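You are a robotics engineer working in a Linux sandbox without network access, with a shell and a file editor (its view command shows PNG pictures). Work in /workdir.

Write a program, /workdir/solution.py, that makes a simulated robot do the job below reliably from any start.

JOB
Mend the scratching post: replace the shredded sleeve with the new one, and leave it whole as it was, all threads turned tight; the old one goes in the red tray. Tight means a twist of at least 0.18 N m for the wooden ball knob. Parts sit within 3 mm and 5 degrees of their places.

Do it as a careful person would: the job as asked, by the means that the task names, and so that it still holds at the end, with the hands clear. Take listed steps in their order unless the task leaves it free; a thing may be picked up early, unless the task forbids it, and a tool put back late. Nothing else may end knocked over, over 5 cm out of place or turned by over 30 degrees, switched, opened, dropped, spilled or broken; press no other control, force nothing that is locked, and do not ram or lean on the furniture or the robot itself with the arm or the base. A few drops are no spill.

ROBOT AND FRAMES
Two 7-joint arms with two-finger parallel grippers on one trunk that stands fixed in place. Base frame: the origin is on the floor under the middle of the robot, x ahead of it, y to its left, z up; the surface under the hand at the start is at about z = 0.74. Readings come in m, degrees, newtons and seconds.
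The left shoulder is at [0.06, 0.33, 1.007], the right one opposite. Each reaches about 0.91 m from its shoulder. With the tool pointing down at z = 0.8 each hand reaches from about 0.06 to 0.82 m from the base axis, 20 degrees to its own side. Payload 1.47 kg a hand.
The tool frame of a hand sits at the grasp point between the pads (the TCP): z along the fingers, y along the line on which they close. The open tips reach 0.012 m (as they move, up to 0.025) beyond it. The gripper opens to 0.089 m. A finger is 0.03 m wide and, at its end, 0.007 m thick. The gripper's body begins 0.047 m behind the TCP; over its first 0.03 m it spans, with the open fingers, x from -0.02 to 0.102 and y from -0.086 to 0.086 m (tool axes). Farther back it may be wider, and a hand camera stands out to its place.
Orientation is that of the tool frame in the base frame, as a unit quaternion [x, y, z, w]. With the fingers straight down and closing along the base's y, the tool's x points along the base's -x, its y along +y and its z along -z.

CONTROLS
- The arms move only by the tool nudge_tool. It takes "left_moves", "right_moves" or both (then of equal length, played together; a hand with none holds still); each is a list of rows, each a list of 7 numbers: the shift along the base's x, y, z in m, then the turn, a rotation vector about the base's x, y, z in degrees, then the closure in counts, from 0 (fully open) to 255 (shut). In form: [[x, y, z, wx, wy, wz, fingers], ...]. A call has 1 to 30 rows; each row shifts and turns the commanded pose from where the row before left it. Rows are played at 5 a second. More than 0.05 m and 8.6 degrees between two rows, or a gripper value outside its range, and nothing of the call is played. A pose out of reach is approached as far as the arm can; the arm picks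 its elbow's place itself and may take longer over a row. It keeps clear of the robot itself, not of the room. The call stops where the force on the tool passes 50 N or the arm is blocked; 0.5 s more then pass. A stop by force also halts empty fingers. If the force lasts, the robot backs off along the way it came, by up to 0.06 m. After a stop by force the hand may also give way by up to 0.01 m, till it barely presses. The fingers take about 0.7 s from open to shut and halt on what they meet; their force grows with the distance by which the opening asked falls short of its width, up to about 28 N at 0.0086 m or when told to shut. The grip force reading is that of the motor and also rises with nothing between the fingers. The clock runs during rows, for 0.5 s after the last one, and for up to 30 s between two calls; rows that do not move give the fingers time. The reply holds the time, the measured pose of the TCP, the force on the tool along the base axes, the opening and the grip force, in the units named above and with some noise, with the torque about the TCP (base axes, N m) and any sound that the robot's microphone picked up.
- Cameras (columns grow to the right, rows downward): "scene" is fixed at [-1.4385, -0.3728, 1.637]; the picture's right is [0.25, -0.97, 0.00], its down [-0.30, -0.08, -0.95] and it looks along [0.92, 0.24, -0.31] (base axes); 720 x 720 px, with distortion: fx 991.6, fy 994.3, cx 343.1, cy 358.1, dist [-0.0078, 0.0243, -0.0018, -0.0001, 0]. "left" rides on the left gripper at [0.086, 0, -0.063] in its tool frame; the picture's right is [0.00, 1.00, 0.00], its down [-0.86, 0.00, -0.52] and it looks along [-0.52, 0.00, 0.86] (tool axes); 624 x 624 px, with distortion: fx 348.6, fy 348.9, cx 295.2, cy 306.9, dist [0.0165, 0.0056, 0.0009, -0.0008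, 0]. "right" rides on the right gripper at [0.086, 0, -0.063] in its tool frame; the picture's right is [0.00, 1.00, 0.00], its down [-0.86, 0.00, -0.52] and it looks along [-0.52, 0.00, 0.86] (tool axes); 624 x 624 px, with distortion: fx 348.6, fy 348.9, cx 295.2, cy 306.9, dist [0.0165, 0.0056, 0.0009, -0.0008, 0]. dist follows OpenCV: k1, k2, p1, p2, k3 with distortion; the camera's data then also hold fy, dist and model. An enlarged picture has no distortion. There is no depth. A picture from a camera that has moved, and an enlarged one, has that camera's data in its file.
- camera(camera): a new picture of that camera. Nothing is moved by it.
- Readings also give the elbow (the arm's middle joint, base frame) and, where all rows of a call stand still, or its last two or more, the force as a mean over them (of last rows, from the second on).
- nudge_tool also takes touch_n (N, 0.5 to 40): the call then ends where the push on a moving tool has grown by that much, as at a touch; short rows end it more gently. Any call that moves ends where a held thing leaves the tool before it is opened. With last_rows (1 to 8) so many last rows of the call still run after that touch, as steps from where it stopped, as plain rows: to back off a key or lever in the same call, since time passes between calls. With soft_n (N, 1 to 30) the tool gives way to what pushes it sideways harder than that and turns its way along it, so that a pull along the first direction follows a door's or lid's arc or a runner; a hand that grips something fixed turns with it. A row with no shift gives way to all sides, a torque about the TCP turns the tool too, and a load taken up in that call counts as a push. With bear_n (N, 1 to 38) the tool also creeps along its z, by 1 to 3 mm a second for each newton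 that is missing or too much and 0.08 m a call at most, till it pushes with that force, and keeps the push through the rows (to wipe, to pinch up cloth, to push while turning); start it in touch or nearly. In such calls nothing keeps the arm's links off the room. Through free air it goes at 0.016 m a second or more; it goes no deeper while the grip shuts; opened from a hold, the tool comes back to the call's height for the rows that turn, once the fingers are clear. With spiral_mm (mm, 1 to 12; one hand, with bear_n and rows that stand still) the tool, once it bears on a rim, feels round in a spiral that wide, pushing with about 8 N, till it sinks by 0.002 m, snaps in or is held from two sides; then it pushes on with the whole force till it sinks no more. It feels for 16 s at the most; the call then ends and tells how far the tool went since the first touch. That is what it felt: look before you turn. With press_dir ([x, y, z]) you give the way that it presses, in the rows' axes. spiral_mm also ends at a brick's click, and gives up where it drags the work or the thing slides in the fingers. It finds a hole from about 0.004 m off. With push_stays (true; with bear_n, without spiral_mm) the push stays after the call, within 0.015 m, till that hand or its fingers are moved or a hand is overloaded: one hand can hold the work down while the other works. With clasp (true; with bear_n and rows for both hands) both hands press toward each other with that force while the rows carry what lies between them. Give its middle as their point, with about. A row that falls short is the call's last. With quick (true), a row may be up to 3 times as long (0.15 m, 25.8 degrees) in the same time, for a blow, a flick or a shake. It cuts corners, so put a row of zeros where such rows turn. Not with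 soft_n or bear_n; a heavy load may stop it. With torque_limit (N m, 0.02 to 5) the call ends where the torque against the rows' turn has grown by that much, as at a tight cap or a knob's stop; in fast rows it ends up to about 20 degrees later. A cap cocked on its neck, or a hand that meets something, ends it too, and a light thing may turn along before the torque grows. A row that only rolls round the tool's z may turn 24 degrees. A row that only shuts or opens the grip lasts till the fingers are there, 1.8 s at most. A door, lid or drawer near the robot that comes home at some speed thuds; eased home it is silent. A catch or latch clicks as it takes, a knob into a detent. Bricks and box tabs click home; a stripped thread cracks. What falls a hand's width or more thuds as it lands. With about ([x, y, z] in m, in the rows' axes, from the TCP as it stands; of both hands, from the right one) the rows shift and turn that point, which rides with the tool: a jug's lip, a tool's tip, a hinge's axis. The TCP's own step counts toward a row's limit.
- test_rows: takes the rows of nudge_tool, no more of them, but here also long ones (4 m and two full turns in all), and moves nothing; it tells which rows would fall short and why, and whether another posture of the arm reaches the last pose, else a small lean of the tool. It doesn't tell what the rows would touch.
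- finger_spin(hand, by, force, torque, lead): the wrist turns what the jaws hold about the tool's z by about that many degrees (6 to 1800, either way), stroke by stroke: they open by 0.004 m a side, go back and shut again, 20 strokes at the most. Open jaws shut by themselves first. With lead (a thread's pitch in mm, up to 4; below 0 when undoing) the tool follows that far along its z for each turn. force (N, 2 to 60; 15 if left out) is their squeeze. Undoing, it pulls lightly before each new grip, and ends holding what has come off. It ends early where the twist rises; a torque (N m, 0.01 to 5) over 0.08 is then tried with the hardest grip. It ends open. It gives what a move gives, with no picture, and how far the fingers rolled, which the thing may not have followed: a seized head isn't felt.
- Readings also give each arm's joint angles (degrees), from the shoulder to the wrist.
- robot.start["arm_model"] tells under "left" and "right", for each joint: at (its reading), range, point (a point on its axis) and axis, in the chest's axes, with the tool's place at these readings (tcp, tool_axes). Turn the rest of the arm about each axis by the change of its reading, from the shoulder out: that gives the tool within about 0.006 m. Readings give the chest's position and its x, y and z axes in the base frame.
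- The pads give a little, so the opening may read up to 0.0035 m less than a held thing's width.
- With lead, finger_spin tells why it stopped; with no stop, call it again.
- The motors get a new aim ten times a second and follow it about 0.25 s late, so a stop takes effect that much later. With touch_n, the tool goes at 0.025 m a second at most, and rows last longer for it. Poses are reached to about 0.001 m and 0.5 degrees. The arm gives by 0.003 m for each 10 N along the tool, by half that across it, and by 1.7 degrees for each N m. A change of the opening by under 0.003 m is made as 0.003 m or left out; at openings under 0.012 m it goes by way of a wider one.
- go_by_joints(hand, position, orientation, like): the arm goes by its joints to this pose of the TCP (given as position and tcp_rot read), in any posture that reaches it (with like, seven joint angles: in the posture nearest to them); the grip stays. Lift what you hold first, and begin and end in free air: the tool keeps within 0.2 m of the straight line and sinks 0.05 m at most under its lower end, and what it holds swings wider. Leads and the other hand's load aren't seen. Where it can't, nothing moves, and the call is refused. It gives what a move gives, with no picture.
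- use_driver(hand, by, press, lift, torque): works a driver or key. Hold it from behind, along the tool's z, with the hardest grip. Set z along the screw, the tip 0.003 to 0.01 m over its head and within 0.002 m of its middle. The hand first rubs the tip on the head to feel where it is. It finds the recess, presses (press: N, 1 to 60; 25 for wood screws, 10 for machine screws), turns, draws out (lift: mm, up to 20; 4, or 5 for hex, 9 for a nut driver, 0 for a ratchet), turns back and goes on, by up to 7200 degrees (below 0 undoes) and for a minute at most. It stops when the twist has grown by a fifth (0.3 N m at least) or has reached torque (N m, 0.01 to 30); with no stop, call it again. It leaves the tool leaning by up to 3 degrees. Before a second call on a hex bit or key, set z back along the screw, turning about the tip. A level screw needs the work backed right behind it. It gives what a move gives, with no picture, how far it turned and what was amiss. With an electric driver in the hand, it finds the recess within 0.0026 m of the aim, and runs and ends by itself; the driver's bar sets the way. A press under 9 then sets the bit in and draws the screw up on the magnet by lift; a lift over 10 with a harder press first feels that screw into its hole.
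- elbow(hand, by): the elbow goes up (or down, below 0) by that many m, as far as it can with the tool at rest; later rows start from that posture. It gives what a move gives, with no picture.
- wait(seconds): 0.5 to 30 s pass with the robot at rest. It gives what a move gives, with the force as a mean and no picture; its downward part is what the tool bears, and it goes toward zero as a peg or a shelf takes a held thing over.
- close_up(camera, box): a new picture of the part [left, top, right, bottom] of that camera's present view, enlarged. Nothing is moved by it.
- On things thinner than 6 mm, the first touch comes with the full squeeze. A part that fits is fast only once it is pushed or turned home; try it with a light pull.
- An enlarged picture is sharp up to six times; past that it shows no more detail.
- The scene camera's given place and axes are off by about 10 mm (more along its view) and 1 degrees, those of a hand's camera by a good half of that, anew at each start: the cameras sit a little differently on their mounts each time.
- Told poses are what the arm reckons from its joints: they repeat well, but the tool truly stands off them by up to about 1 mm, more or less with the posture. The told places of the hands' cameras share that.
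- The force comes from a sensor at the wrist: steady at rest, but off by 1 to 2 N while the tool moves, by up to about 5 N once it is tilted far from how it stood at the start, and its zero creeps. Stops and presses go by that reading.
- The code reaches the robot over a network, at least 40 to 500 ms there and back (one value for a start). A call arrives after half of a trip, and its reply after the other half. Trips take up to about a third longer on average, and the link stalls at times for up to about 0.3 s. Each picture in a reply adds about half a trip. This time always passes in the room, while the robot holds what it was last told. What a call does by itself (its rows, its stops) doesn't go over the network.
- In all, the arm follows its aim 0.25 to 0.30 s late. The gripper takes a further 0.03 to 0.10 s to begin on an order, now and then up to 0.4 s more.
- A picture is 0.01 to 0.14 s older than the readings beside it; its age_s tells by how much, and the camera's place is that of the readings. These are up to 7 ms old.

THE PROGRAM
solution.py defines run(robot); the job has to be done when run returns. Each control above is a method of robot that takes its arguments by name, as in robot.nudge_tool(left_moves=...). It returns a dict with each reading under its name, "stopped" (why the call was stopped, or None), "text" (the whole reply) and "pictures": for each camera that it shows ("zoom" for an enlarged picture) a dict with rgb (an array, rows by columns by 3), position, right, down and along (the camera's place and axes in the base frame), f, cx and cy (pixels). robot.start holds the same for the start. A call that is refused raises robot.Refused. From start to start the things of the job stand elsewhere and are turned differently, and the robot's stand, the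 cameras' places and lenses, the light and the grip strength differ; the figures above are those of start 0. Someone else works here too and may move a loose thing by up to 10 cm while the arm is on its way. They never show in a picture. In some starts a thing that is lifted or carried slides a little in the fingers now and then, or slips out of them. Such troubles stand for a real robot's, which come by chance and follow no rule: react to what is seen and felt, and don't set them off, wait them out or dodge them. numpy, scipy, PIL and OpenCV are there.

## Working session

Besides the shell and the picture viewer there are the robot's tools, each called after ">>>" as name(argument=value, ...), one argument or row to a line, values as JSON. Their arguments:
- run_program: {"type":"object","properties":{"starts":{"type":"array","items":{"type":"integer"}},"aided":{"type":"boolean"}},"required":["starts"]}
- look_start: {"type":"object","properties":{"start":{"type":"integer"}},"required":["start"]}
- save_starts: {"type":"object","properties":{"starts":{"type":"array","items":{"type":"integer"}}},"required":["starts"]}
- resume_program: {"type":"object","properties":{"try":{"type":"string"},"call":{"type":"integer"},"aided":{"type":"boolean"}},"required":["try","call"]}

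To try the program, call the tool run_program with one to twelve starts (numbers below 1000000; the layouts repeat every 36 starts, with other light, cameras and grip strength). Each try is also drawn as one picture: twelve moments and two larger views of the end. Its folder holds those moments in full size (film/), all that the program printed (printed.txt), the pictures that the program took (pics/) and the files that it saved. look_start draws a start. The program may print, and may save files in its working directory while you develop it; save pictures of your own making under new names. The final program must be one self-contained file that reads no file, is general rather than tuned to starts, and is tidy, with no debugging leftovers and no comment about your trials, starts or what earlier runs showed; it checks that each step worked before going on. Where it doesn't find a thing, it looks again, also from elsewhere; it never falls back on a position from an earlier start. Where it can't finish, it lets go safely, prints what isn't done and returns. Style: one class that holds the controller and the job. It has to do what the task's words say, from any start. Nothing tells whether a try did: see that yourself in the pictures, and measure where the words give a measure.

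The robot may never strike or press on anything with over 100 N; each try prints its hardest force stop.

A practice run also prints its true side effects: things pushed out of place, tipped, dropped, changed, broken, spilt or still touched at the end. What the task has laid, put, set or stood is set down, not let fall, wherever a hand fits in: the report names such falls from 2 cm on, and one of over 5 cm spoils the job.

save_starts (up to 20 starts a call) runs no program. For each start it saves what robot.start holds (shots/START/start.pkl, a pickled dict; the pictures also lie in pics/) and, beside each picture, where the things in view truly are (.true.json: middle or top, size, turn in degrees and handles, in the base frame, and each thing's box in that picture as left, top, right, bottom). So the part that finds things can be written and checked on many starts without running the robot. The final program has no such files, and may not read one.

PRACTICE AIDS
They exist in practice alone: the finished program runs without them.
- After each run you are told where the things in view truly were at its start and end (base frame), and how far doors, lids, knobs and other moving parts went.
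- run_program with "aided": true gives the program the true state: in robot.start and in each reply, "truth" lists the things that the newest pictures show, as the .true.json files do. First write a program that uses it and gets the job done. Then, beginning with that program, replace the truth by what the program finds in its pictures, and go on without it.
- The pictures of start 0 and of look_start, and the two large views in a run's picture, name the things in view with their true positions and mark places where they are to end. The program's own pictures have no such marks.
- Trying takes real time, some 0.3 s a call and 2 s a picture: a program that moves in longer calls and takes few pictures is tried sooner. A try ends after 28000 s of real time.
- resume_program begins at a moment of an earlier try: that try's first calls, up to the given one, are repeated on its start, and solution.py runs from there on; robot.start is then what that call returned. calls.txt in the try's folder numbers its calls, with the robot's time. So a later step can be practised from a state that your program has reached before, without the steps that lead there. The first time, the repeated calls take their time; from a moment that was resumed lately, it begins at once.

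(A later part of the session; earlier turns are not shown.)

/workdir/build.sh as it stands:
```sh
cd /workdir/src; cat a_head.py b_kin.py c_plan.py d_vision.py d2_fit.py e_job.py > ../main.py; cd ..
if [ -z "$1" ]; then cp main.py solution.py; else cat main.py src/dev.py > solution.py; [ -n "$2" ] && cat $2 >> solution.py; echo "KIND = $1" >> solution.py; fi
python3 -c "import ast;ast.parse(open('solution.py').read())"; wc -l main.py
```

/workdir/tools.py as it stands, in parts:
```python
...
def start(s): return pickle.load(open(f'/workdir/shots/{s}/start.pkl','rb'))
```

>>> run_program(
  starts=[1010,1011,1012,1013,1014,1015,1016,1017,1018],
)

```text
start 1010: the program ran to its end; ended at 845 s after 282 calls; force stops 0; side effects: none; picture: runs/044_start1010/film.png
truly, at the start (base frame, m): scratching post base middle [0.591, 0.078, 0.861], turned -25.0 degrees; new sleeve middle [0.374, -0.095, 0.791], turned -115.0 degrees; blue sleeve middle [0.591, 0.078, 0.917], turned -25.0 degrees; wooden ball knob middle [0.591, 0.078, 0.997], turned -25.0 degrees; shredded sleeve middle [0.591, 0.078, 0.815], turned -25.0 degrees; post scrap top [0.357, 0.059, 0.744], turned 173.0 degrees; red tray middle [0.357, 0.059, 0.752], turned 173.0 degrees
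truly, at the end (base frame, m): scratching post base middle [0.591, 0.077, 0.861], turned -25.0 degrees; new sleeve middle [0.591, 0.078, 0.815], turned -146.0 degrees; blue sleeve middle [0.59, 0.078, 0.917], turned -26.0 degrees; wooden ball knob middle [0.591, 0.077, 0.997], turned -73.0 degrees; shredded sleeve middle [0.356, 0.059, 0.795], turned 32.0 degrees; post scrap top [0.357, 0.059, 0.744], turned 173.0 degrees
Setback: the shredded sleeve slipped out of the fingers.
The post is mended.

start 1011: the program ran to its end; ended at 775 s after 262 calls; force stops 0; side effects: none; picture: runs/044_start1011/film.png
truly, at the start (base frame, m): scratching post base middle [0.626, -0.073, 0.861], turned -31.0 degrees; new sleeve middle [0.364, 0.044, 0.791], turned 5.0 degrees; blue sleeve middle [0.626, -0.073, 0.917], turned -31.0 degrees; wooden ball knob middle [0.626, -0.073, 0.997], turned -31.0 degrees; shredded sleeve middle [0.626, -0.073, 0.815], turned -31.0 degrees; post scrap top [0.489, 0.136, 0.744], turned -50.0 degrees
truly, at the end (base frame, m): scratching post base middle [0.626, -0.073, 0.861], turned -31.0 degrees; new sleeve middle [0.627, -0.074, 0.815], turned -25.0 degrees; blue sleeve middle [0.626, -0.072, 0.917], turned -10.0 degrees; wooden ball knob middle [0.626, -0.073, 0.997], turned -78.0 degrees; shredded sleeve middle [0.488, 0.136, 0.795], turned -31.0 degrees; post scrap top [0.489, 0.136, 0.744], turned -50.0 degrees
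Setback: the blue sleeve slipped out of the fingers.
The post is mended.

start 1012: the program ran to its end; ended at 715 s after 225 calls; force stops 0; side effects: none; picture: runs/044_start1012/film.png
truly, at the start (base frame, m): scratching post base middle [0.592, -0.082, 0.861], turned -14.0 degrees; new sleeve middle [0.408, -0.136, 0.791], turned 101.0 degrees; blue sleeve middle [0.592, -0.082, 0.917], turned -14.0 degrees; wooden ball knob middle [0.592, -0.082, 0.997], turned -14.0 degrees; shredded sleeve middle [0.592, -0.082, 0.815], turned -14.0 degrees; post scrap top [0.38, 0.086, 0.744], turned -16.0 degrees; red tray middle [0.38, 0.086, 0.752], turned -16.0 degrees
truly, at the end (base frame, m): scratching post base middle [0.592, -0.082, 0.861], turned -13.0 degrees; new sleeve middle [0.591, -0.082, 0.815], turned 121.0 degrees; blue sleeve middle [0.593, -0.083, 0.917], turned -13.0 degrees; wooden ball knob middle [0.592, -0.082, 0.997], turned -76.0 degrees; shredded sleeve middle [0.379, 0.086, 0.795], turned -4.0 degrees; post scrap top [0.38, 0.086, 0.744], turned -16.0 degrees
The post is mended.

start 1013: the program ran to its end; ended at 723 s after 227 calls; force stops 0; side effects: none; picture: runs/044_start1013/film.png
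truly, at the start (base frame, m): scratching post base middle [0.532, 0.132, 0.861], turned -7.0 degrees; new sleeve middle [0.285, 0.049, 0.791], turned -166.0 degrees; blue sleeve middle [0.532, 0.132, 0.917], turned -7.0 degrees; wooden ball knob middle [0.532, 0.132, 0.997], turned -7.0 degrees; shredded sleeve middle [0.532, 0.132, 0.815], turned -7.0 degrees; post scrap top [0.314, 0.193, 0.744], turned 3.0 degrees
truly, at the end (base frame, m): scratching post base middle [0.529, 0.131, 0.861], turned -6.0 degrees; new sleeve middle [0.529, 0.132, 0.815], turned -146.0 degrees; blue sleeve middle [0.529, 0.132, 0.917], turned -7.0 degrees; wooden ball knob middle [0.529, 0.131, 0.997], turned -58.0 degrees; shredded sleeve middle [0.315, 0.189, 0.795], turned -26.0 degrees; post scrap top [0.314, 0.193, 0.744], turned 3.0 degrees
The post is mended.

start 1014: the program ran to its end; ended at 746 s after 227 calls; force stops 0; side effects: none; picture: runs/044_start1014/film.png
truly, at the start (base frame, m): scratching post base middle [0.593, 0.097, 0.861], turned 17.0 degrees; new sleeve middle [0.411, -0.105, 0.791], turned -74.0 degrees; blue sleeve middle [0.593, 0.097, 0.917], turned 17.0 degrees; wooden ball knob middle [0.593, 0.097, 0.997], turned 17.0 degrees; shredded sleeve middle [0.593, 0.097, 0.815], turned 17.0 degrees; post scrap top [0.369, 0.03, 0.744], turned 2.0 degrees
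truly, at the end (base frame, m): scratching post base middle [0.593, 0.097, 0.861], turned 17.0 degrees; new sleeve middle [0.593, 0.098, 0.815], turned -64.0 degrees; blue sleeve middle [0.594, 0.097, 0.917], turned 17.0 degrees; wooden ball knob middle [0.593, 0.097, 0.997], turned -31.0 degrees; shredded sleeve middle [0.37, 0.028, 0.795], turned 58.0 degrees; post scrap top [0.369, 0.03, 0.744], turned 2.0 degrees
The post is mended.

start 1015: the program ran to its end; ended at 818 s after 225 calls; force stops 0; side effects: none; picture: runs/044_start1015/film.png
truly, at the start (base frame, m): scratching post base middle [0.62, -0.148, 0.861], turned -21.0 degrees; new sleeve middle [0.38, -0.21, 0.791], turned -147.0 degrees; blue sleeve middle [0.62, -0.148, 0.917], turned -21.0 degrees; wooden ball knob middle [0.62, -0.148, 0.997], turned -21.0 degrees; shredded sleeve middle [0.62, -0.148, 0.815], turned -21.0 degrees; post scrap top [0.405, -0.013, 0.744], turned -11.0 degrees; red tray middle [0.405, -0.013, 0.752], turned -11.0 degrees
truly, at the end (base frame, m): scratching post base middle [0.62, -0.148, 0.861], turned -21.0 degrees; new sleeve middle [0.62, -0.149, 0.815], turned -167.0 degrees; blue sleeve middle [0.62, -0.147, 0.917], turned -17.0 degrees; wooden ball knob middle [0.62, -0.148, 0.997], turned -75.0 degrees; shredded sleeve middle [0.405, -0.019, 0.795], turned 19.0 degrees; post scrap top [0.405, -0.013, 0.744], turned -11.0 degrees
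The post is mended.

start 1016: the program ran to its end; ended at 756 s after 230 calls; force stops 0; side effects: none; picture: runs/044_start1016/film.png
truly, at the start (base frame, m): scratching post base middle [0.566, 0.093, 0.861], turned 0.0 degrees; new sleeve middle [0.396, -0.088, 0.791], turned -15.0 degrees; blue sleeve middle [0.566, 0.093, 0.917], turned 0.0 degrees; wooden ball knob middle [0.566, 0.093, 0.997], turned 0.0 degrees; shredded sleeve middle [0.566, 0.093, 0.815], turned 0.0 degrees; post scrap top [0.35, 0.088, 0.744], turned 8.0 degrees
truly, at the end (base frame, m): scratching post base middle [0.565, 0.093, 0.861], turned 0.0 degrees; new sleeve middle [0.566, 0.093, 0.815], turned -15.0 degrees; blue sleeve middle [0.565, 0.094, 0.917], turned 0.0 degrees; wooden ball knob middle [0.565, 0.093, 0.997], turned -44.0 degrees; shredded sleeve middle [0.349, 0.086, 0.795], turned -20.0 degrees; post scrap top [0.35, 0.088, 0.744], turned 8.0 degrees; leaflet middle [0.476, 0.436, 0.873], turned 19.0 degrees
The post is mended.

start 1017: the program ran to its end; ended at 781 s after 244 calls; force stops 0; side effects: none; picture: runs/044_start1017/film.png
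truly, at the start (base frame, m): scratching post base middle [0.654, 0.14, 0.861], turned 17.0 degrees; new sleeve middle [0.387, -0.036, 0.791], turned -2.0 degrees; blue sleeve middle [0.654, 0.14, 0.917], turned 17.0 degrees; wooden ball knob middle [0.654, 0.14, 0.997], turned 17.0 degrees; shredded sleeve middle [0.654, 0.14, 0.815], turned 17.0 degrees; post scrap top [0.392, 0.162, 0.744], turned -158.0 degrees
truly, at the end (base frame, m): scratching post base middle [0.654, 0.14, 0.861], turned 17.0 degrees; new sleeve middle [0.655, 0.14, 0.815], turned -3.0 degrees; blue sleeve middle [0.653, 0.139, 0.917], turned 21.0 degrees; wooden ball knob middle [0.654, 0.14, 0.997], turned -27.0 degrees; shredded sleeve middle [0.393, 0.161, 0.795], turned 46.0 degrees; post scrap top [0.392, 0.162, 0.744], turned -158.0 degrees; leaflet middle [0.538, 0.56, 0.873], turned 29.0 degrees
The post is mended.

start 1018: the program ran to its end; ended at 788 s after 228 calls; force stops 0; side effects: none; picture: runs/044_start1018/film.png
truly, at the start (base frame, m): scratching post base middle [0.567, 0.088, 0.861], turned -14.0 degrees; new sleeve middle [0.355, 0.048, 0.791], turned -63.0 degrees; blue sleeve middle [0.567, 0.088, 0.917], turned -14.0 degrees; wooden ball knob middle [0.567, 0.088, 0.997], turned -14.0 degrees; shredded sleeve middle [0.567, 0.088, 0.815], turned -14.0 degrees; post scrap top [0.331, 0.189, 0.744], turned 1.0 degrees; red tray middle [0.331, 0.189, 0.752], turned 1.0 degrees
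truly, at the end (base frame, m): scratching post base middle [0.567, 0.088, 0.861], turned -14.0 degrees; new sleeve middle [0.569, 0.087, 0.815], turned -63.0 degrees; blue sleeve middle [0.567, 0.089, 0.917], turned -13.0 degrees; wooden ball knob middle [0.567, 0.088, 0.997], turned -63.0 degrees; shredded sleeve middle [0.328, 0.187, 0.795], turned 26.0 degrees; post scrap top [0.331, 0.189, 0.744], turned 1.0 degrees; leaflet middle [0.444, 0.532, 0.873], turned 1.0 degrees
The post is mended.
```

>>> run_program(
  starts=[1019,1020,1021,1022,1023,1024,1025,1026,1027],
)

```text
start 1019: the program ran to its end; ended at 782 s after 229 calls; force stops 0; side effects: none; picture: runs/045_start1019/film.png
truly, at the start (base frame, m): scratching post base middle [0.6, 0.178, 0.861], turned 1.0 degrees; new sleeve middle [0.391, 0.043, 0.791], turned 33.0 degrees; blue sleeve middle [0.6, 0.178, 0.917], turned 1.0 degrees; wooden ball knob middle [0.6, 0.178, 0.997], turned 1.0 degrees; shredded sleeve middle [0.6, 0.178, 0.815], turned 1.0 degrees; post scrap top [0.379, 0.197, 0.744], turned 14.0 degrees
truly, at the end (base frame, m): scratching post base middle [0.6, 0.177, 0.861], turned 1.0 degrees; new sleeve middle [0.601, 0.177, 0.815], turned 13.0 degrees; blue sleeve middle [0.6, 0.177, 0.917], turned 1.0 degrees; wooden ball knob middle [0.6, 0.177, 0.997], turned -48.0 degrees; shredded sleeve middle [0.379, 0.195, 0.795], turned 42.0 degrees; post scrap top [0.379, 0.197, 0.744], turned 14.0 degrees; leaflet middle [0.533, 0.534, 0.873], turned 24.0 degrees
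The post is mended.

start 1020: the program ran to its end; ended at 803 s after 238 calls; force stops 0; side effects: none; picture: runs/045_start1020/film.png
truly, at the start (base frame, m): scratching post base middle [0.535, 0.262, 0.861], turned 4.0 degrees; new sleeve middle [0.418, 0.068, 0.791], turned 36.0 degrees; blue sleeve middle [0.535, 0.262, 0.917], turned 4.0 degrees; wooden ball knob middle [0.535, 0.262, 0.997], turned 4.0 degrees; shredded sleeve middle [0.535, 0.262, 0.815], turned 4.0 degrees; post scrap top [0.307, 0.294, 0.744], turned 29.0 degrees
truly, at the end (base frame, m): scratching post base middle [0.534, 0.261, 0.861], turned 3.0 degrees; new sleeve middle [0.535, 0.262, 0.815], turned 55.0 degrees; blue sleeve middle [0.535, 0.261, 0.917], turned 4.0 degrees; wooden ball knob middle [0.534, 0.261, 0.997], turned -48.0 degrees; shredded sleeve middle [0.307, 0.295, 0.795], turned 134.0 degrees; post scrap top [0.307, 0.294, 0.744], turned 29.0 degrees; leaflet middle [0.426, 0.582, 0.873], turned 17.0 degrees
The post is mended.

start 1021: the program ran to its end; ended at 714 s after 231 calls; force stops 0; side effects: none; picture: runs/045_start1021/film.png
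truly, at the start (base frame, m): scratching post base middle [0.625, 0.16, 0.861], turned 21.0 degrees; new sleeve middle [0.392, 0.037, 0.791], turned -179.0 degrees; blue sleeve middle [0.625, 0.16, 0.917], turned 21.0 degrees; wooden ball knob middle [0.625, 0.16, 0.997], turned 21.0 degrees; shredded sleeve middle [0.625, 0.16, 0.815], turned 21.0 degrees; post scrap top [0.403, 0.178, 0.744], turned 18.0 degrees
truly, at the end (base frame, m): scratching post base middle [0.626, 0.161, 0.861], turned 21.0 degrees; new sleeve middle [0.627, 0.161, 0.815], turned 171.0 degrees; blue sleeve middle [0.627, 0.161, 0.917], turned 21.0 degrees; wooden ball knob middle [0.626, 0.161, 0.997], turned -19.0 degrees; shredded sleeve middle [0.403, 0.178, 0.795], turned 51.0 degrees; post scrap top [0.403, 0.178, 0.744], turned 18.0 degrees; leaflet middle [0.494, 0.513, 0.873], turned -5.0 degrees
The post is mended.

start 1022: the program ran to its end; ended at 764 s after 230 calls; force stops 0; side effects: none; picture: runs/045_start1022/film.png
truly, at the start (base frame, m): scratching post base middle [0.54, 0.013, 0.861], turned 2.0 degrees; new sleeve middle [0.324, -0.057, 0.791], turned -180.0 degrees; blue sleeve middle [0.54, 0.013, 0.917], turned 2.0 degrees; wooden ball knob middle [0.54, 0.013, 0.997], turned 2.0 degrees; shredded sleeve middle [0.54, 0.013, 0.815], turned 2.0 degrees; post scrap top [0.325, 0.113, 0.744], turned -10.0 degrees; red tray middle [0.325, 0.113, 0.752], turned -10.0 degrees
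truly, at the end (base frame, m): scratching post base middle [0.539, 0.014, 0.861], turned 2.0 degrees; new sleeve middle [0.539, 0.015, 0.815], turned 160.0 degrees; blue sleeve middle [0.54, 0.014, 0.917], turned 2.0 degrees; wooden ball knob middle [0.539, 0.014, 0.997], turned -51.0 degrees; shredded sleeve middle [0.33, 0.11, 0.795], turned 32.0 degrees; post scrap top [0.325, 0.113, 0.744], turned -10.0 degrees
The post is mended.

start 1023: the program ran to its end; ended at 780 s after 233 calls; force stops 0; side effects: none; picture: runs/045_start1023/film.png
truly, at the start (base frame, m): scratching post base middle [0.607, 0.045, 0.861], turned 8.0 degrees; new sleeve middle [0.433, -0.097, 0.791], turned 171.0 degrees; blue sleeve middle [0.607, 0.045, 0.917], turned 8.0 degrees; wooden ball knob middle [0.607, 0.045, 0.997], turned 8.0 degrees; shredded sleeve middle [0.607, 0.045, 0.815], turned 8.0 degrees; post scrap top [0.398, 0.055, 0.744], turned 16.0 degrees
truly, at the end (base frame, m): scratching post base middle [0.607, 0.045, 0.861], turned 8.0 degrees; new sleeve middle [0.608, 0.045, 0.815], turned 158.0 degrees; blue sleeve middle [0.608, 0.046, 0.917], turned 8.0 degrees; wooden ball knob middle [0.607, 0.045, 0.997], turned -29.0 degrees; shredded sleeve middle [0.392, 0.056, 0.795], turned 27.0 degrees; post scrap top [0.398, 0.055, 0.744], turned 16.0 degrees
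The post is mended.

start 1024: the program ran to its end; ended at 725 s after 230 calls; force stops 0; side effects: none; picture: runs/045_start1024/film.png
truly, at the start (base frame, m): scratching post base middle [0.542, -0.03, 0.861], turned -12.0 degrees; new sleeve middle [0.331, -0.126, 0.791], turned 33.0 degrees; blue sleeve middle [0.542, -0.03, 0.917], turned -12.0 degrees; wooden ball knob middle [0.542, -0.03, 0.997], turned -12.0 degrees; shredded sleeve middle [0.542, -0.03, 0.815], turned -12.0 degrees; post scrap top [0.286, 0.018, 0.744], turned -1.0 degrees
truly, at the end (base frame, m): scratching post base middle [0.542, -0.031, 0.861], turned -13.0 degrees; new sleeve middle [0.542, -0.029, 0.815], turned -5.0 degrees; blue sleeve middle [0.543, -0.031, 0.917], turned -12.0 degrees; wooden ball knob middle [0.542, -0.031, 0.997], turned -63.0 degrees; shredded sleeve middle [0.287, 0.018, 0.795], turned 48.0 degrees; post scrap top [0.286, 0.018, 0.744], turned -1.0 degrees
The post is mended.

start 1025: the program ran to its end; ended at 744 s after 232 calls; force stops 0; side effects: none; picture: runs/045_start1025/film.png
truly, at the start (base frame, m): scratching post base middle [0.556, 0.095, 0.861], turned 2.0 degrees; new sleeve middle [0.36, -0.029, 0.791], turned 171.0 degrees; blue sleeve middle [0.556, 0.095, 0.917], turned 2.0 degrees; wooden ball knob middle [0.556, 0.095, 0.997], turned 2.0 degrees; shredded sleeve middle [0.556, 0.095, 0.815], turned 2.0 degrees; post scrap top [0.342, 0.148, 0.744], turned 4.0 degrees; red tray middle [0.342, 0.148, 0.752], turned 4.0 degrees
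truly, at the end (base frame, m): scratching post base middle [0.556, 0.095, 0.861], turned 2.0 degrees; new sleeve middle [0.558, 0.095, 0.815], turned 151.0 degrees; blue sleeve middle [0.557, 0.096, 0.917], turned 4.0 degrees; wooden ball knob middle [0.556, 0.095, 0.997], turned -31.0 degrees; shredded sleeve middle [0.343, 0.147, 0.795], turned 33.0 degrees; post scrap top [0.342, 0.148, 0.744], turned 4.0 degrees
The post is mended.

start 1026: the program ran to its end; ended at 742 s after 240 calls; force stops 0; side effects: none; picture: runs/045_start1026/film.png
truly, at the start (base frame, m): scratching post base middle [0.582, 0.131, 0.861], turned 5.0 degrees; new sleeve middle [0.538, -0.067, 0.791], turned 68.0 degrees; blue sleeve middle [0.582, 0.131, 0.917], turned 5.0 degrees; wooden ball knob middle [0.582, 0.131, 0.997], turned 5.0 degrees; shredded sleeve middle [0.582, 0.131, 0.815], turned 5.0 degrees; post scrap top [0.351, -0.005, 0.744], turned -13.0 degrees
truly, at the end (base frame, m): scratching post base middle [0.583, 0.131, 0.861], turned 4.0 degrees; new sleeve middle [0.582, 0.133, 0.815], turned 78.0 degrees; blue sleeve middle [0.584, 0.132, 0.917], turned 4.0 degrees; wooden ball knob middle [0.583, 0.131, 0.997], turned -52.0 degrees; shredded sleeve middle [0.352, -0.007, 0.795], turned 25.0 degrees; post scrap top [0.351, -0.005, 0.744], turned -13.0 degrees
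The post is mended.

start 1027: the program ran to its end; ended at 717 s after 234 calls; force stops 0; side effects: none; picture: runs/045_start1027/film.png
truly, at the start (base frame, m): scratching post base middle [0.63, 0.113, 0.861], turned -4.0 degrees; new sleeve middle [0.373, 0.015, 0.791], turned -86.0 degrees; blue sleeve middle [0.63, 0.113, 0.917], turned -4.0 degrees; wooden ball knob middle [0.63, 0.113, 0.997], turned -4.0 degrees; shredded sleeve middle [0.63, 0.113, 0.815], turned -4.0 degrees; post scrap top [0.388, 0.153, 0.744], turned 2.0 degrees
truly, at the end (base frame, m): scratching post base middle [0.631, 0.113, 0.861], turned -4.0 degrees; new sleeve middle [0.631, 0.113, 0.815], turned -106.0 degrees; blue sleeve middle [0.631, 0.114, 0.917], turned -4.0 degrees; wooden ball knob middle [0.631, 0.113, 0.997], turned -56.0 degrees; shredded sleeve middle [0.387, 0.152, 0.795], turned 16.0 degrees; post scrap top [0.388, 0.153, 0.744], turned 2.0 degrees
The post is mended.
```

>>> run_program(
  starts=[1028,1029,1030,1031,1032,1033,1034,1035],
)

```text
start 1028: the program ran to its end; ended at 745 s after 228 calls; force stops 0; side effects: none; picture: runs/046_start1028/film.png
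truly, at the start (base frame, m): scratching post base middle [0.585, 0.016, 0.861], turned -2.0 degrees; new sleeve middle [0.307, -0.115, 0.791], turned 88.0 degrees; blue sleeve middle [0.585, 0.016, 0.917], turned -2.0 degrees; wooden ball knob middle [0.585, 0.016, 0.997], turned -2.0 degrees; shredded sleeve middle [0.585, 0.016, 0.815], turned -2.0 degrees; post scrap top [0.371, 0.027, 0.744], turned 8.0 degrees; red tray middle [0.371, 0.027, 0.752], turned 8.0 degrees
truly, at the end (base frame, m): scratching post base middle [0.584, 0.016, 0.861], turned -2.0 degrees; new sleeve middle [0.584, 0.017, 0.815], turned 48.0 degrees; blue sleeve middle [0.584, 0.017, 0.917], turned -2.0 degrees; wooden ball knob middle [0.584, 0.016, 0.997], turned -51.0 degrees; shredded sleeve middle [0.372, 0.026, 0.795], turned 8.0 degrees; post scrap top [0.371, 0.027, 0.744], turned 8.0 degrees
The post is mended.

start 1029: the program ran to its end; ended at 738 s after 238 calls; force stops 0; side effects: none; picture: runs/046_start1029/film.png
truly, at the start (base frame, m): scratching post base middle [0.557, 0.143, 0.861], turned 7.0 degrees; new sleeve middle [0.315, -0.001, 0.791], turned -167.0 degrees; blue sleeve middle [0.557, 0.143, 0.917], turned 7.0 degrees; wooden ball knob middle [0.557, 0.143, 0.997], turned 7.0 degrees; shredded sleeve middle [0.557, 0.143, 0.815], turned 7.0 degrees; post scrap top [0.329, 0.15, 0.744], turned 21.0 degrees
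truly, at the end (base frame, m): scratching post base middle [0.557, 0.143, 0.861], turned 7.0 degrees; new sleeve middle [0.557, 0.144, 0.815], turned -177.0 degrees; blue sleeve middle [0.558, 0.144, 0.917], turned 17.0 degrees; wooden ball knob middle [0.557, 0.143, 0.997], turned -51.0 degrees; shredded sleeve middle [0.33, 0.151, 0.795], turned 24.0 degrees; post scrap top [0.329, 0.15, 0.744], turned 21.0 degrees; leaflet middle [0.492, 0.475, 0.873], turned 2.0 degrees
The post is mended.

start 1030: the program ran to its end; ended at 792 s after 229 calls; force stops 0; side effects: none; picture: runs/046_start1030/film.png
truly, at the start (base frame, m): scratching post base middle [0.528, 0.049, 0.861], turned 16.0 degrees; new sleeve middle [0.325, -0.14, 0.791], turned 20.0 degrees; blue sleeve middle [0.528, 0.049, 0.917], turned 16.0 degrees; wooden ball knob middle [0.528, 0.049, 0.997], turned 16.0 degrees; shredded sleeve middle [0.528, 0.049, 0.815], turned 16.0 degrees; post scrap top [0.295, 0.008, 0.744], turned 5.0 degrees; leaflet middle [0.442, 0.311, 0.873], turned 3.0 degrees
truly, at the end (base frame, m): scratching post base middle [0.528, 0.049, 0.861], turned 16.0 degrees; new sleeve middle [0.528, 0.05, 0.815], turned 0.0 degrees; blue sleeve middle [0.528, 0.05, 0.917], turned 16.0 degrees; wooden ball knob middle [0.528, 0.049, 0.997], turned -35.0 degrees; shredded sleeve middle [0.294, 0.007, 0.795], turned 56.0 degrees; post scrap top [0.295, 0.008, 0.744], turned 5.0 degrees
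The post is mended.

start 1031: the program ran to its end; ended at 813 s after 261 calls; force stops 0; side effects: none; picture: runs/046_start1031/film.png
truly, at the start (base frame, m): scratching post base middle [0.655, -0.021, 0.861], turned 12.0 degrees; new sleeve middle [0.385, -0.113, 0.791], turned -100.0 degrees; blue sleeve middle [0.655, -0.021, 0.917], turned 12.0 degrees; wooden ball knob middle [0.655, -0.021, 0.997], turned 12.0 degrees; shredded sleeve middle [0.655, -0.021, 0.815], turned 12.0 degrees; post scrap top [0.406, 0.055, 0.744], turned -1.0 degrees
truly, at the end (base frame, m): scratching post base middle [0.651, -0.021, 0.861], turned 15.0 degrees; new sleeve middle [0.652, -0.021, 0.815], turned -100.0 degrees; blue sleeve middle [0.651, -0.02, 0.917], turned 15.0 degrees; wooden ball knob middle [0.651, -0.021, 0.997], turned 16.0 degrees; shredded sleeve middle [0.405, 0.054, 0.795], turned 35.0 degrees; post scrap top [0.406, 0.055, 0.744], turned -1.0 degrees
The post is mended.

start 1032: the program ran to its end; ended at 749 s after 240 calls; force stops 0; side effects: none; picture: runs/046_start1032/film.png
truly, at the start (base frame, m): scratching post base middle [0.606, 0.105, 0.861], turned 0.0 degrees; new sleeve middle [0.38, -0.012, 0.791], turned 22.0 degrees; blue sleeve middle [0.606, 0.105, 0.917], turned 0.0 degrees; wooden ball knob middle [0.606, 0.105, 0.997], turned 0.0 degrees; shredded sleeve middle [0.606, 0.105, 0.815], turned 0.0 degrees; post scrap top [0.385, 0.146, 0.744], turned 3.0 degrees
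truly, at the end (base frame, m): scratching post base middle [0.606, 0.105, 0.861], turned 0.0 degrees; new sleeve middle [0.607, 0.105, 0.815], turned 3.0 degrees; blue sleeve middle [0.606, 0.104, 0.917], turned 0.0 degrees; wooden ball knob middle [0.606, 0.105, 0.997], turned -47.0 degrees; shredded sleeve middle [0.384, 0.146, 0.795], turned 21.0 degrees; post scrap top [0.385, 0.146, 0.744], turned 3.0 degrees
The post is mended.

start 1033: the program ran to its end; ended at 748 s after 230 calls; force stops 0; side effects: none; picture: runs/046_start1033/film.png
truly, at the start (base frame, m): scratching post base middle [0.595, -0.12, 0.861], turned -10.0 degrees; new sleeve middle [0.353, -0.185, 0.791], turned -34.0 degrees; blue sleeve middle [0.595, -0.12, 0.917], turned -10.0 degrees; wooden ball knob middle [0.595, -0.12, 0.997], turned -10.0 degrees; shredded sleeve middle [0.595, -0.12, 0.815], turned -10.0 degrees; post scrap top [0.372, -0.023, 0.744], turned -24.0 degrees
truly, at the end (base frame, m): scratching post base middle [0.595, -0.12, 0.861], turned -10.0 degrees; new sleeve middle [0.595, -0.119, 0.815], turned -64.0 degrees; blue sleeve middle [0.596, -0.121, 0.917], turned 14.0 degrees; wooden ball knob middle [0.595, -0.12, 0.997], turned -52.0 degrees; shredded sleeve middle [0.373, -0.027, 0.795], turned 24.0 degrees; post scrap top [0.372, -0.023, 0.744], turned -24.0 degrees
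The post is mended.

start 1034: the program ran to its end; ended at 803 s after 247 calls; force stops 0; side effects: none; picture: runs/046_start1034/film.png
truly, at the start (base frame, m): scratching post base middle [0.562, 0.069, 0.861], turned -15.0 degrees; new sleeve middle [0.521, -0.114, 0.791], turned 113.0 degrees; blue sleeve middle [0.562, 0.069, 0.917], turned -15.0 degrees; wooden ball knob middle [0.562, 0.069, 0.997], turned -15.0 degrees; shredded sleeve middle [0.562, 0.069, 0.815], turned -15.0 degrees; post scrap top [0.36, 0.138, 0.744], turned 2.0 degrees; red tray middle [0.36, 0.138, 0.752], turned 2.0 degrees
truly, at the end (base frame, m): scratching post base middle [0.562, 0.068, 0.861], turned -15.0 degrees; new sleeve middle [0.561, 0.069, 0.815], turned 122.0 degrees; blue sleeve middle [0.563, 0.069, 0.917], turned 4.0 degrees; wooden ball knob middle [0.562, 0.068, 0.997], turned -59.0 degrees; shredded sleeve middle [0.361, 0.139, 0.795], turned -25.0 degrees; post scrap top [0.36, 0.138, 0.744], turned 2.0 degrees
The post is mended.

start 1035: the program ran to its end; ended at 715 s after 231 calls; force stops 0; side effects: none; picture: runs/046_start1035/film.png
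truly, at the start (base frame, m): scratching post base middle [0.563, -0.019, 0.861], turned -10.0 degrees; new sleeve middle [0.379, -0.149, 0.791], turned 176.0 degrees; blue sleeve middle [0.563, -0.019, 0.917], turned -10.0 degrees; wooden ball knob middle [0.563, -0.019, 0.997], turned -10.0 degrees; shredded sleeve middle [0.563, -0.019, 0.815], turned -10.0 degrees; post scrap top [0.334, 0.096, 0.744], turned -4.0 degrees; red tray middle [0.334, 0.096, 0.752], turned -4.0 degrees
truly, at the end (base frame, m): scratching post base middle [0.563, -0.019, 0.861], turned -10.0 degrees; new sleeve middle [0.563, -0.018, 0.815], turned 169.0 degrees; blue sleeve middle [0.563, -0.02, 0.917], turned 13.0 degrees; wooden ball knob middle [0.563, -0.019, 0.997], turned -62.0 degrees; shredded sleeve middle [0.334, 0.097, 0.795], turned 0.0 degrees; post scrap top [0.334, 0.096, 0.744], turned -4.0 degrees
The post is mended.
```

```bash
cd /workdir && grep finger_spin runs/046_start1031/calls.txt | tr '\n' ';'; echo; grep finger_spin runs/046_start1033/calls.txt | tr '\n' ';'; echo; for r in 1031 1033; do awk '{printf "%s", substr($4,1,1)}' runs/046_start$r/calls.txt; echo; done; cat > solution.py <<'E'
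def run(robot):
    h="left" if robot.start["left_position"][2]<1.1 else "right"
    print(robot.start["stopped"])
    def show(s):
        r=robot.camera(camera=h)
        print(s[h+"_ft_torque"][2],[t.get("yaw") for t in r["truth"] if "base" in t["name"] or "knob" in t["name"]],end=" | ")
    show(robot.nudge_tool(**{h+"_moves":[[0,0,0,0,0,0,255]]*4}))
    for _ in range(4):
        show(robot.nudge_tool(**{h+"_moves":[[0,0,0,0,0,-1,255]]*2+[[0,0,0,0,0,0,255]]}))
E
```

```text
35 152.2 s finger_spin;36 215.3 s finger_spin;37 278.4 s finger_spin;38 303.7 s finger_spin;250 708.0 s finger_spin;251 772.8 s finger_spin;252 798.1 s finger_spin;
35 163.7 s finger_spin;36 226.3 s finger_spin;37 273.7 s finger_spin;219 643.8 s finger_spin;220 707.3 s finger_spin;221 732.9 s finger_spin;
ggwcgwcgwcggwcgwcgwcgwcgwcnnwcnwcwffffnnnnnnnnnnnnnnnnnnnnnnnnnnnnnnnnnnnnnnnnnnnnnnnnnnnnnnwnnwcnwcnnnnnwcnnwcnwcwnnwwcnwcnnnnnwcngnnwcnwcwnnwwcnwcnnnnnwcnnwcnwcwnnwwcnwcnwcnnnnnnnwcngnnwcnwcwnnwwcnwcnwcnnnnnwcnnwcnwcwnnwwcnwcnwcnnnnnnnnnnwcnnwcnwcfffnnnwcnnng
ggwcgwcgwcggwcgwcgwcgwcgwcnnwcnwcwfffnnnnnnnnnnnnnnnwnwcnwcnnnnnnwcnnnwcnwcwnnwwcnwcnnnnnwcngnnwcnwcwnnwwcnwcnnnnnnwcnnwcnwcwnnwwcnwcnwcnnwcnnnnnwcngnnwcnwcwnnwwcnwcnwcnnwcnnnnnwcnnwcnwcwnnwwcnnwcnwcnnnnnnnnnnwcnnwcnwcfffnnnwcnnng
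```

>>> resume_program(
  try="046_start1031",
  call=252,
  aided=true,
)

```text
start 1031: the program ran to its end; ended at 806 s after 10 calls; force stops 0; side effects: post knob is still touched; picture: runs/047_start1031/film.png
truly, at the start (base frame, m): scratching post base middle [0.655, -0.021, 0.861], turned 12.0 degrees; new sleeve middle [0.385, -0.113, 0.791], turned -100.0 degrees; blue sleeve middle [0.655, -0.021, 0.917], turned 12.0 degrees; wooden ball knob middle [0.655, -0.021, 0.997], turned 12.0 degrees; shredded sleeve middle [0.655, -0.021, 0.815], turned 12.0 degrees; post scrap top [0.406, 0.055, 0.744], turned -1.0 degrees
truly, at the end (base frame, m): scratching post base middle [0.651, -0.021, 0.861], turned 15.0 degrees; new sleeve middle [0.652, -0.021, 0.815], turned -100.0 degrees; blue sleeve middle [0.651, -0.02, 0.917], turned 15.0 degrees; wooden ball knob middle [0.651, -0.021, 0.997], turned 13.0 degrees; shredded sleeve middle [0.405, 0.054, 0.795], turned 35.0 degrees; post scrap top [0.406, 0.055, 0.744], turned -1.0 degrees; purple lolly mould middle [0.836, 0.094, 0.779], turned 3.0 degrees; yellow lolly mould middle [0.795, 0.153, 0.779], turned 3.0 degrees; red lolly mould middle [0.871, 0.157, 0.779], turned 3.0 degrees; red tray middle [0.406, 0.055, 0.752], turned -1.0 degrees; green lolly mould middle [0.912, 0.098, 0.779], turned 3.0 degrees; leaflet middle [0.554, 0.305, 0.873], turned 3.0 degrees; blue lolly mould middle [0.947, 0.161, 0.779], turned 3.0 degrees; orange lolly mould middle [0.988, 0.102, 0.779], turned 3.0 degrees
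the twist at the wrist rose to the torque asked for
-0.01 [15.0, 16.0] | 0.39 [15.0, 15.0] | 0.42 [15.0, 14.0] | 0.41 [15.0, 14.0] | 0.44 [15.0, 13.0] |
```

```bash
cd /workdir && bash build.sh && cmp solution.py final_042.py && echo "identical to the tested program" && python3 -c "import solution; print(solution.run)" && grep -c "truth\|pickle\|open(" solution.py; tail -4 solution.py
```

```text
1278 main.py
identical to the tested program
<function run at 0x7f9b8ed9a5c0>
0


def run(robot):
    PostRepair(robot).mend()
```

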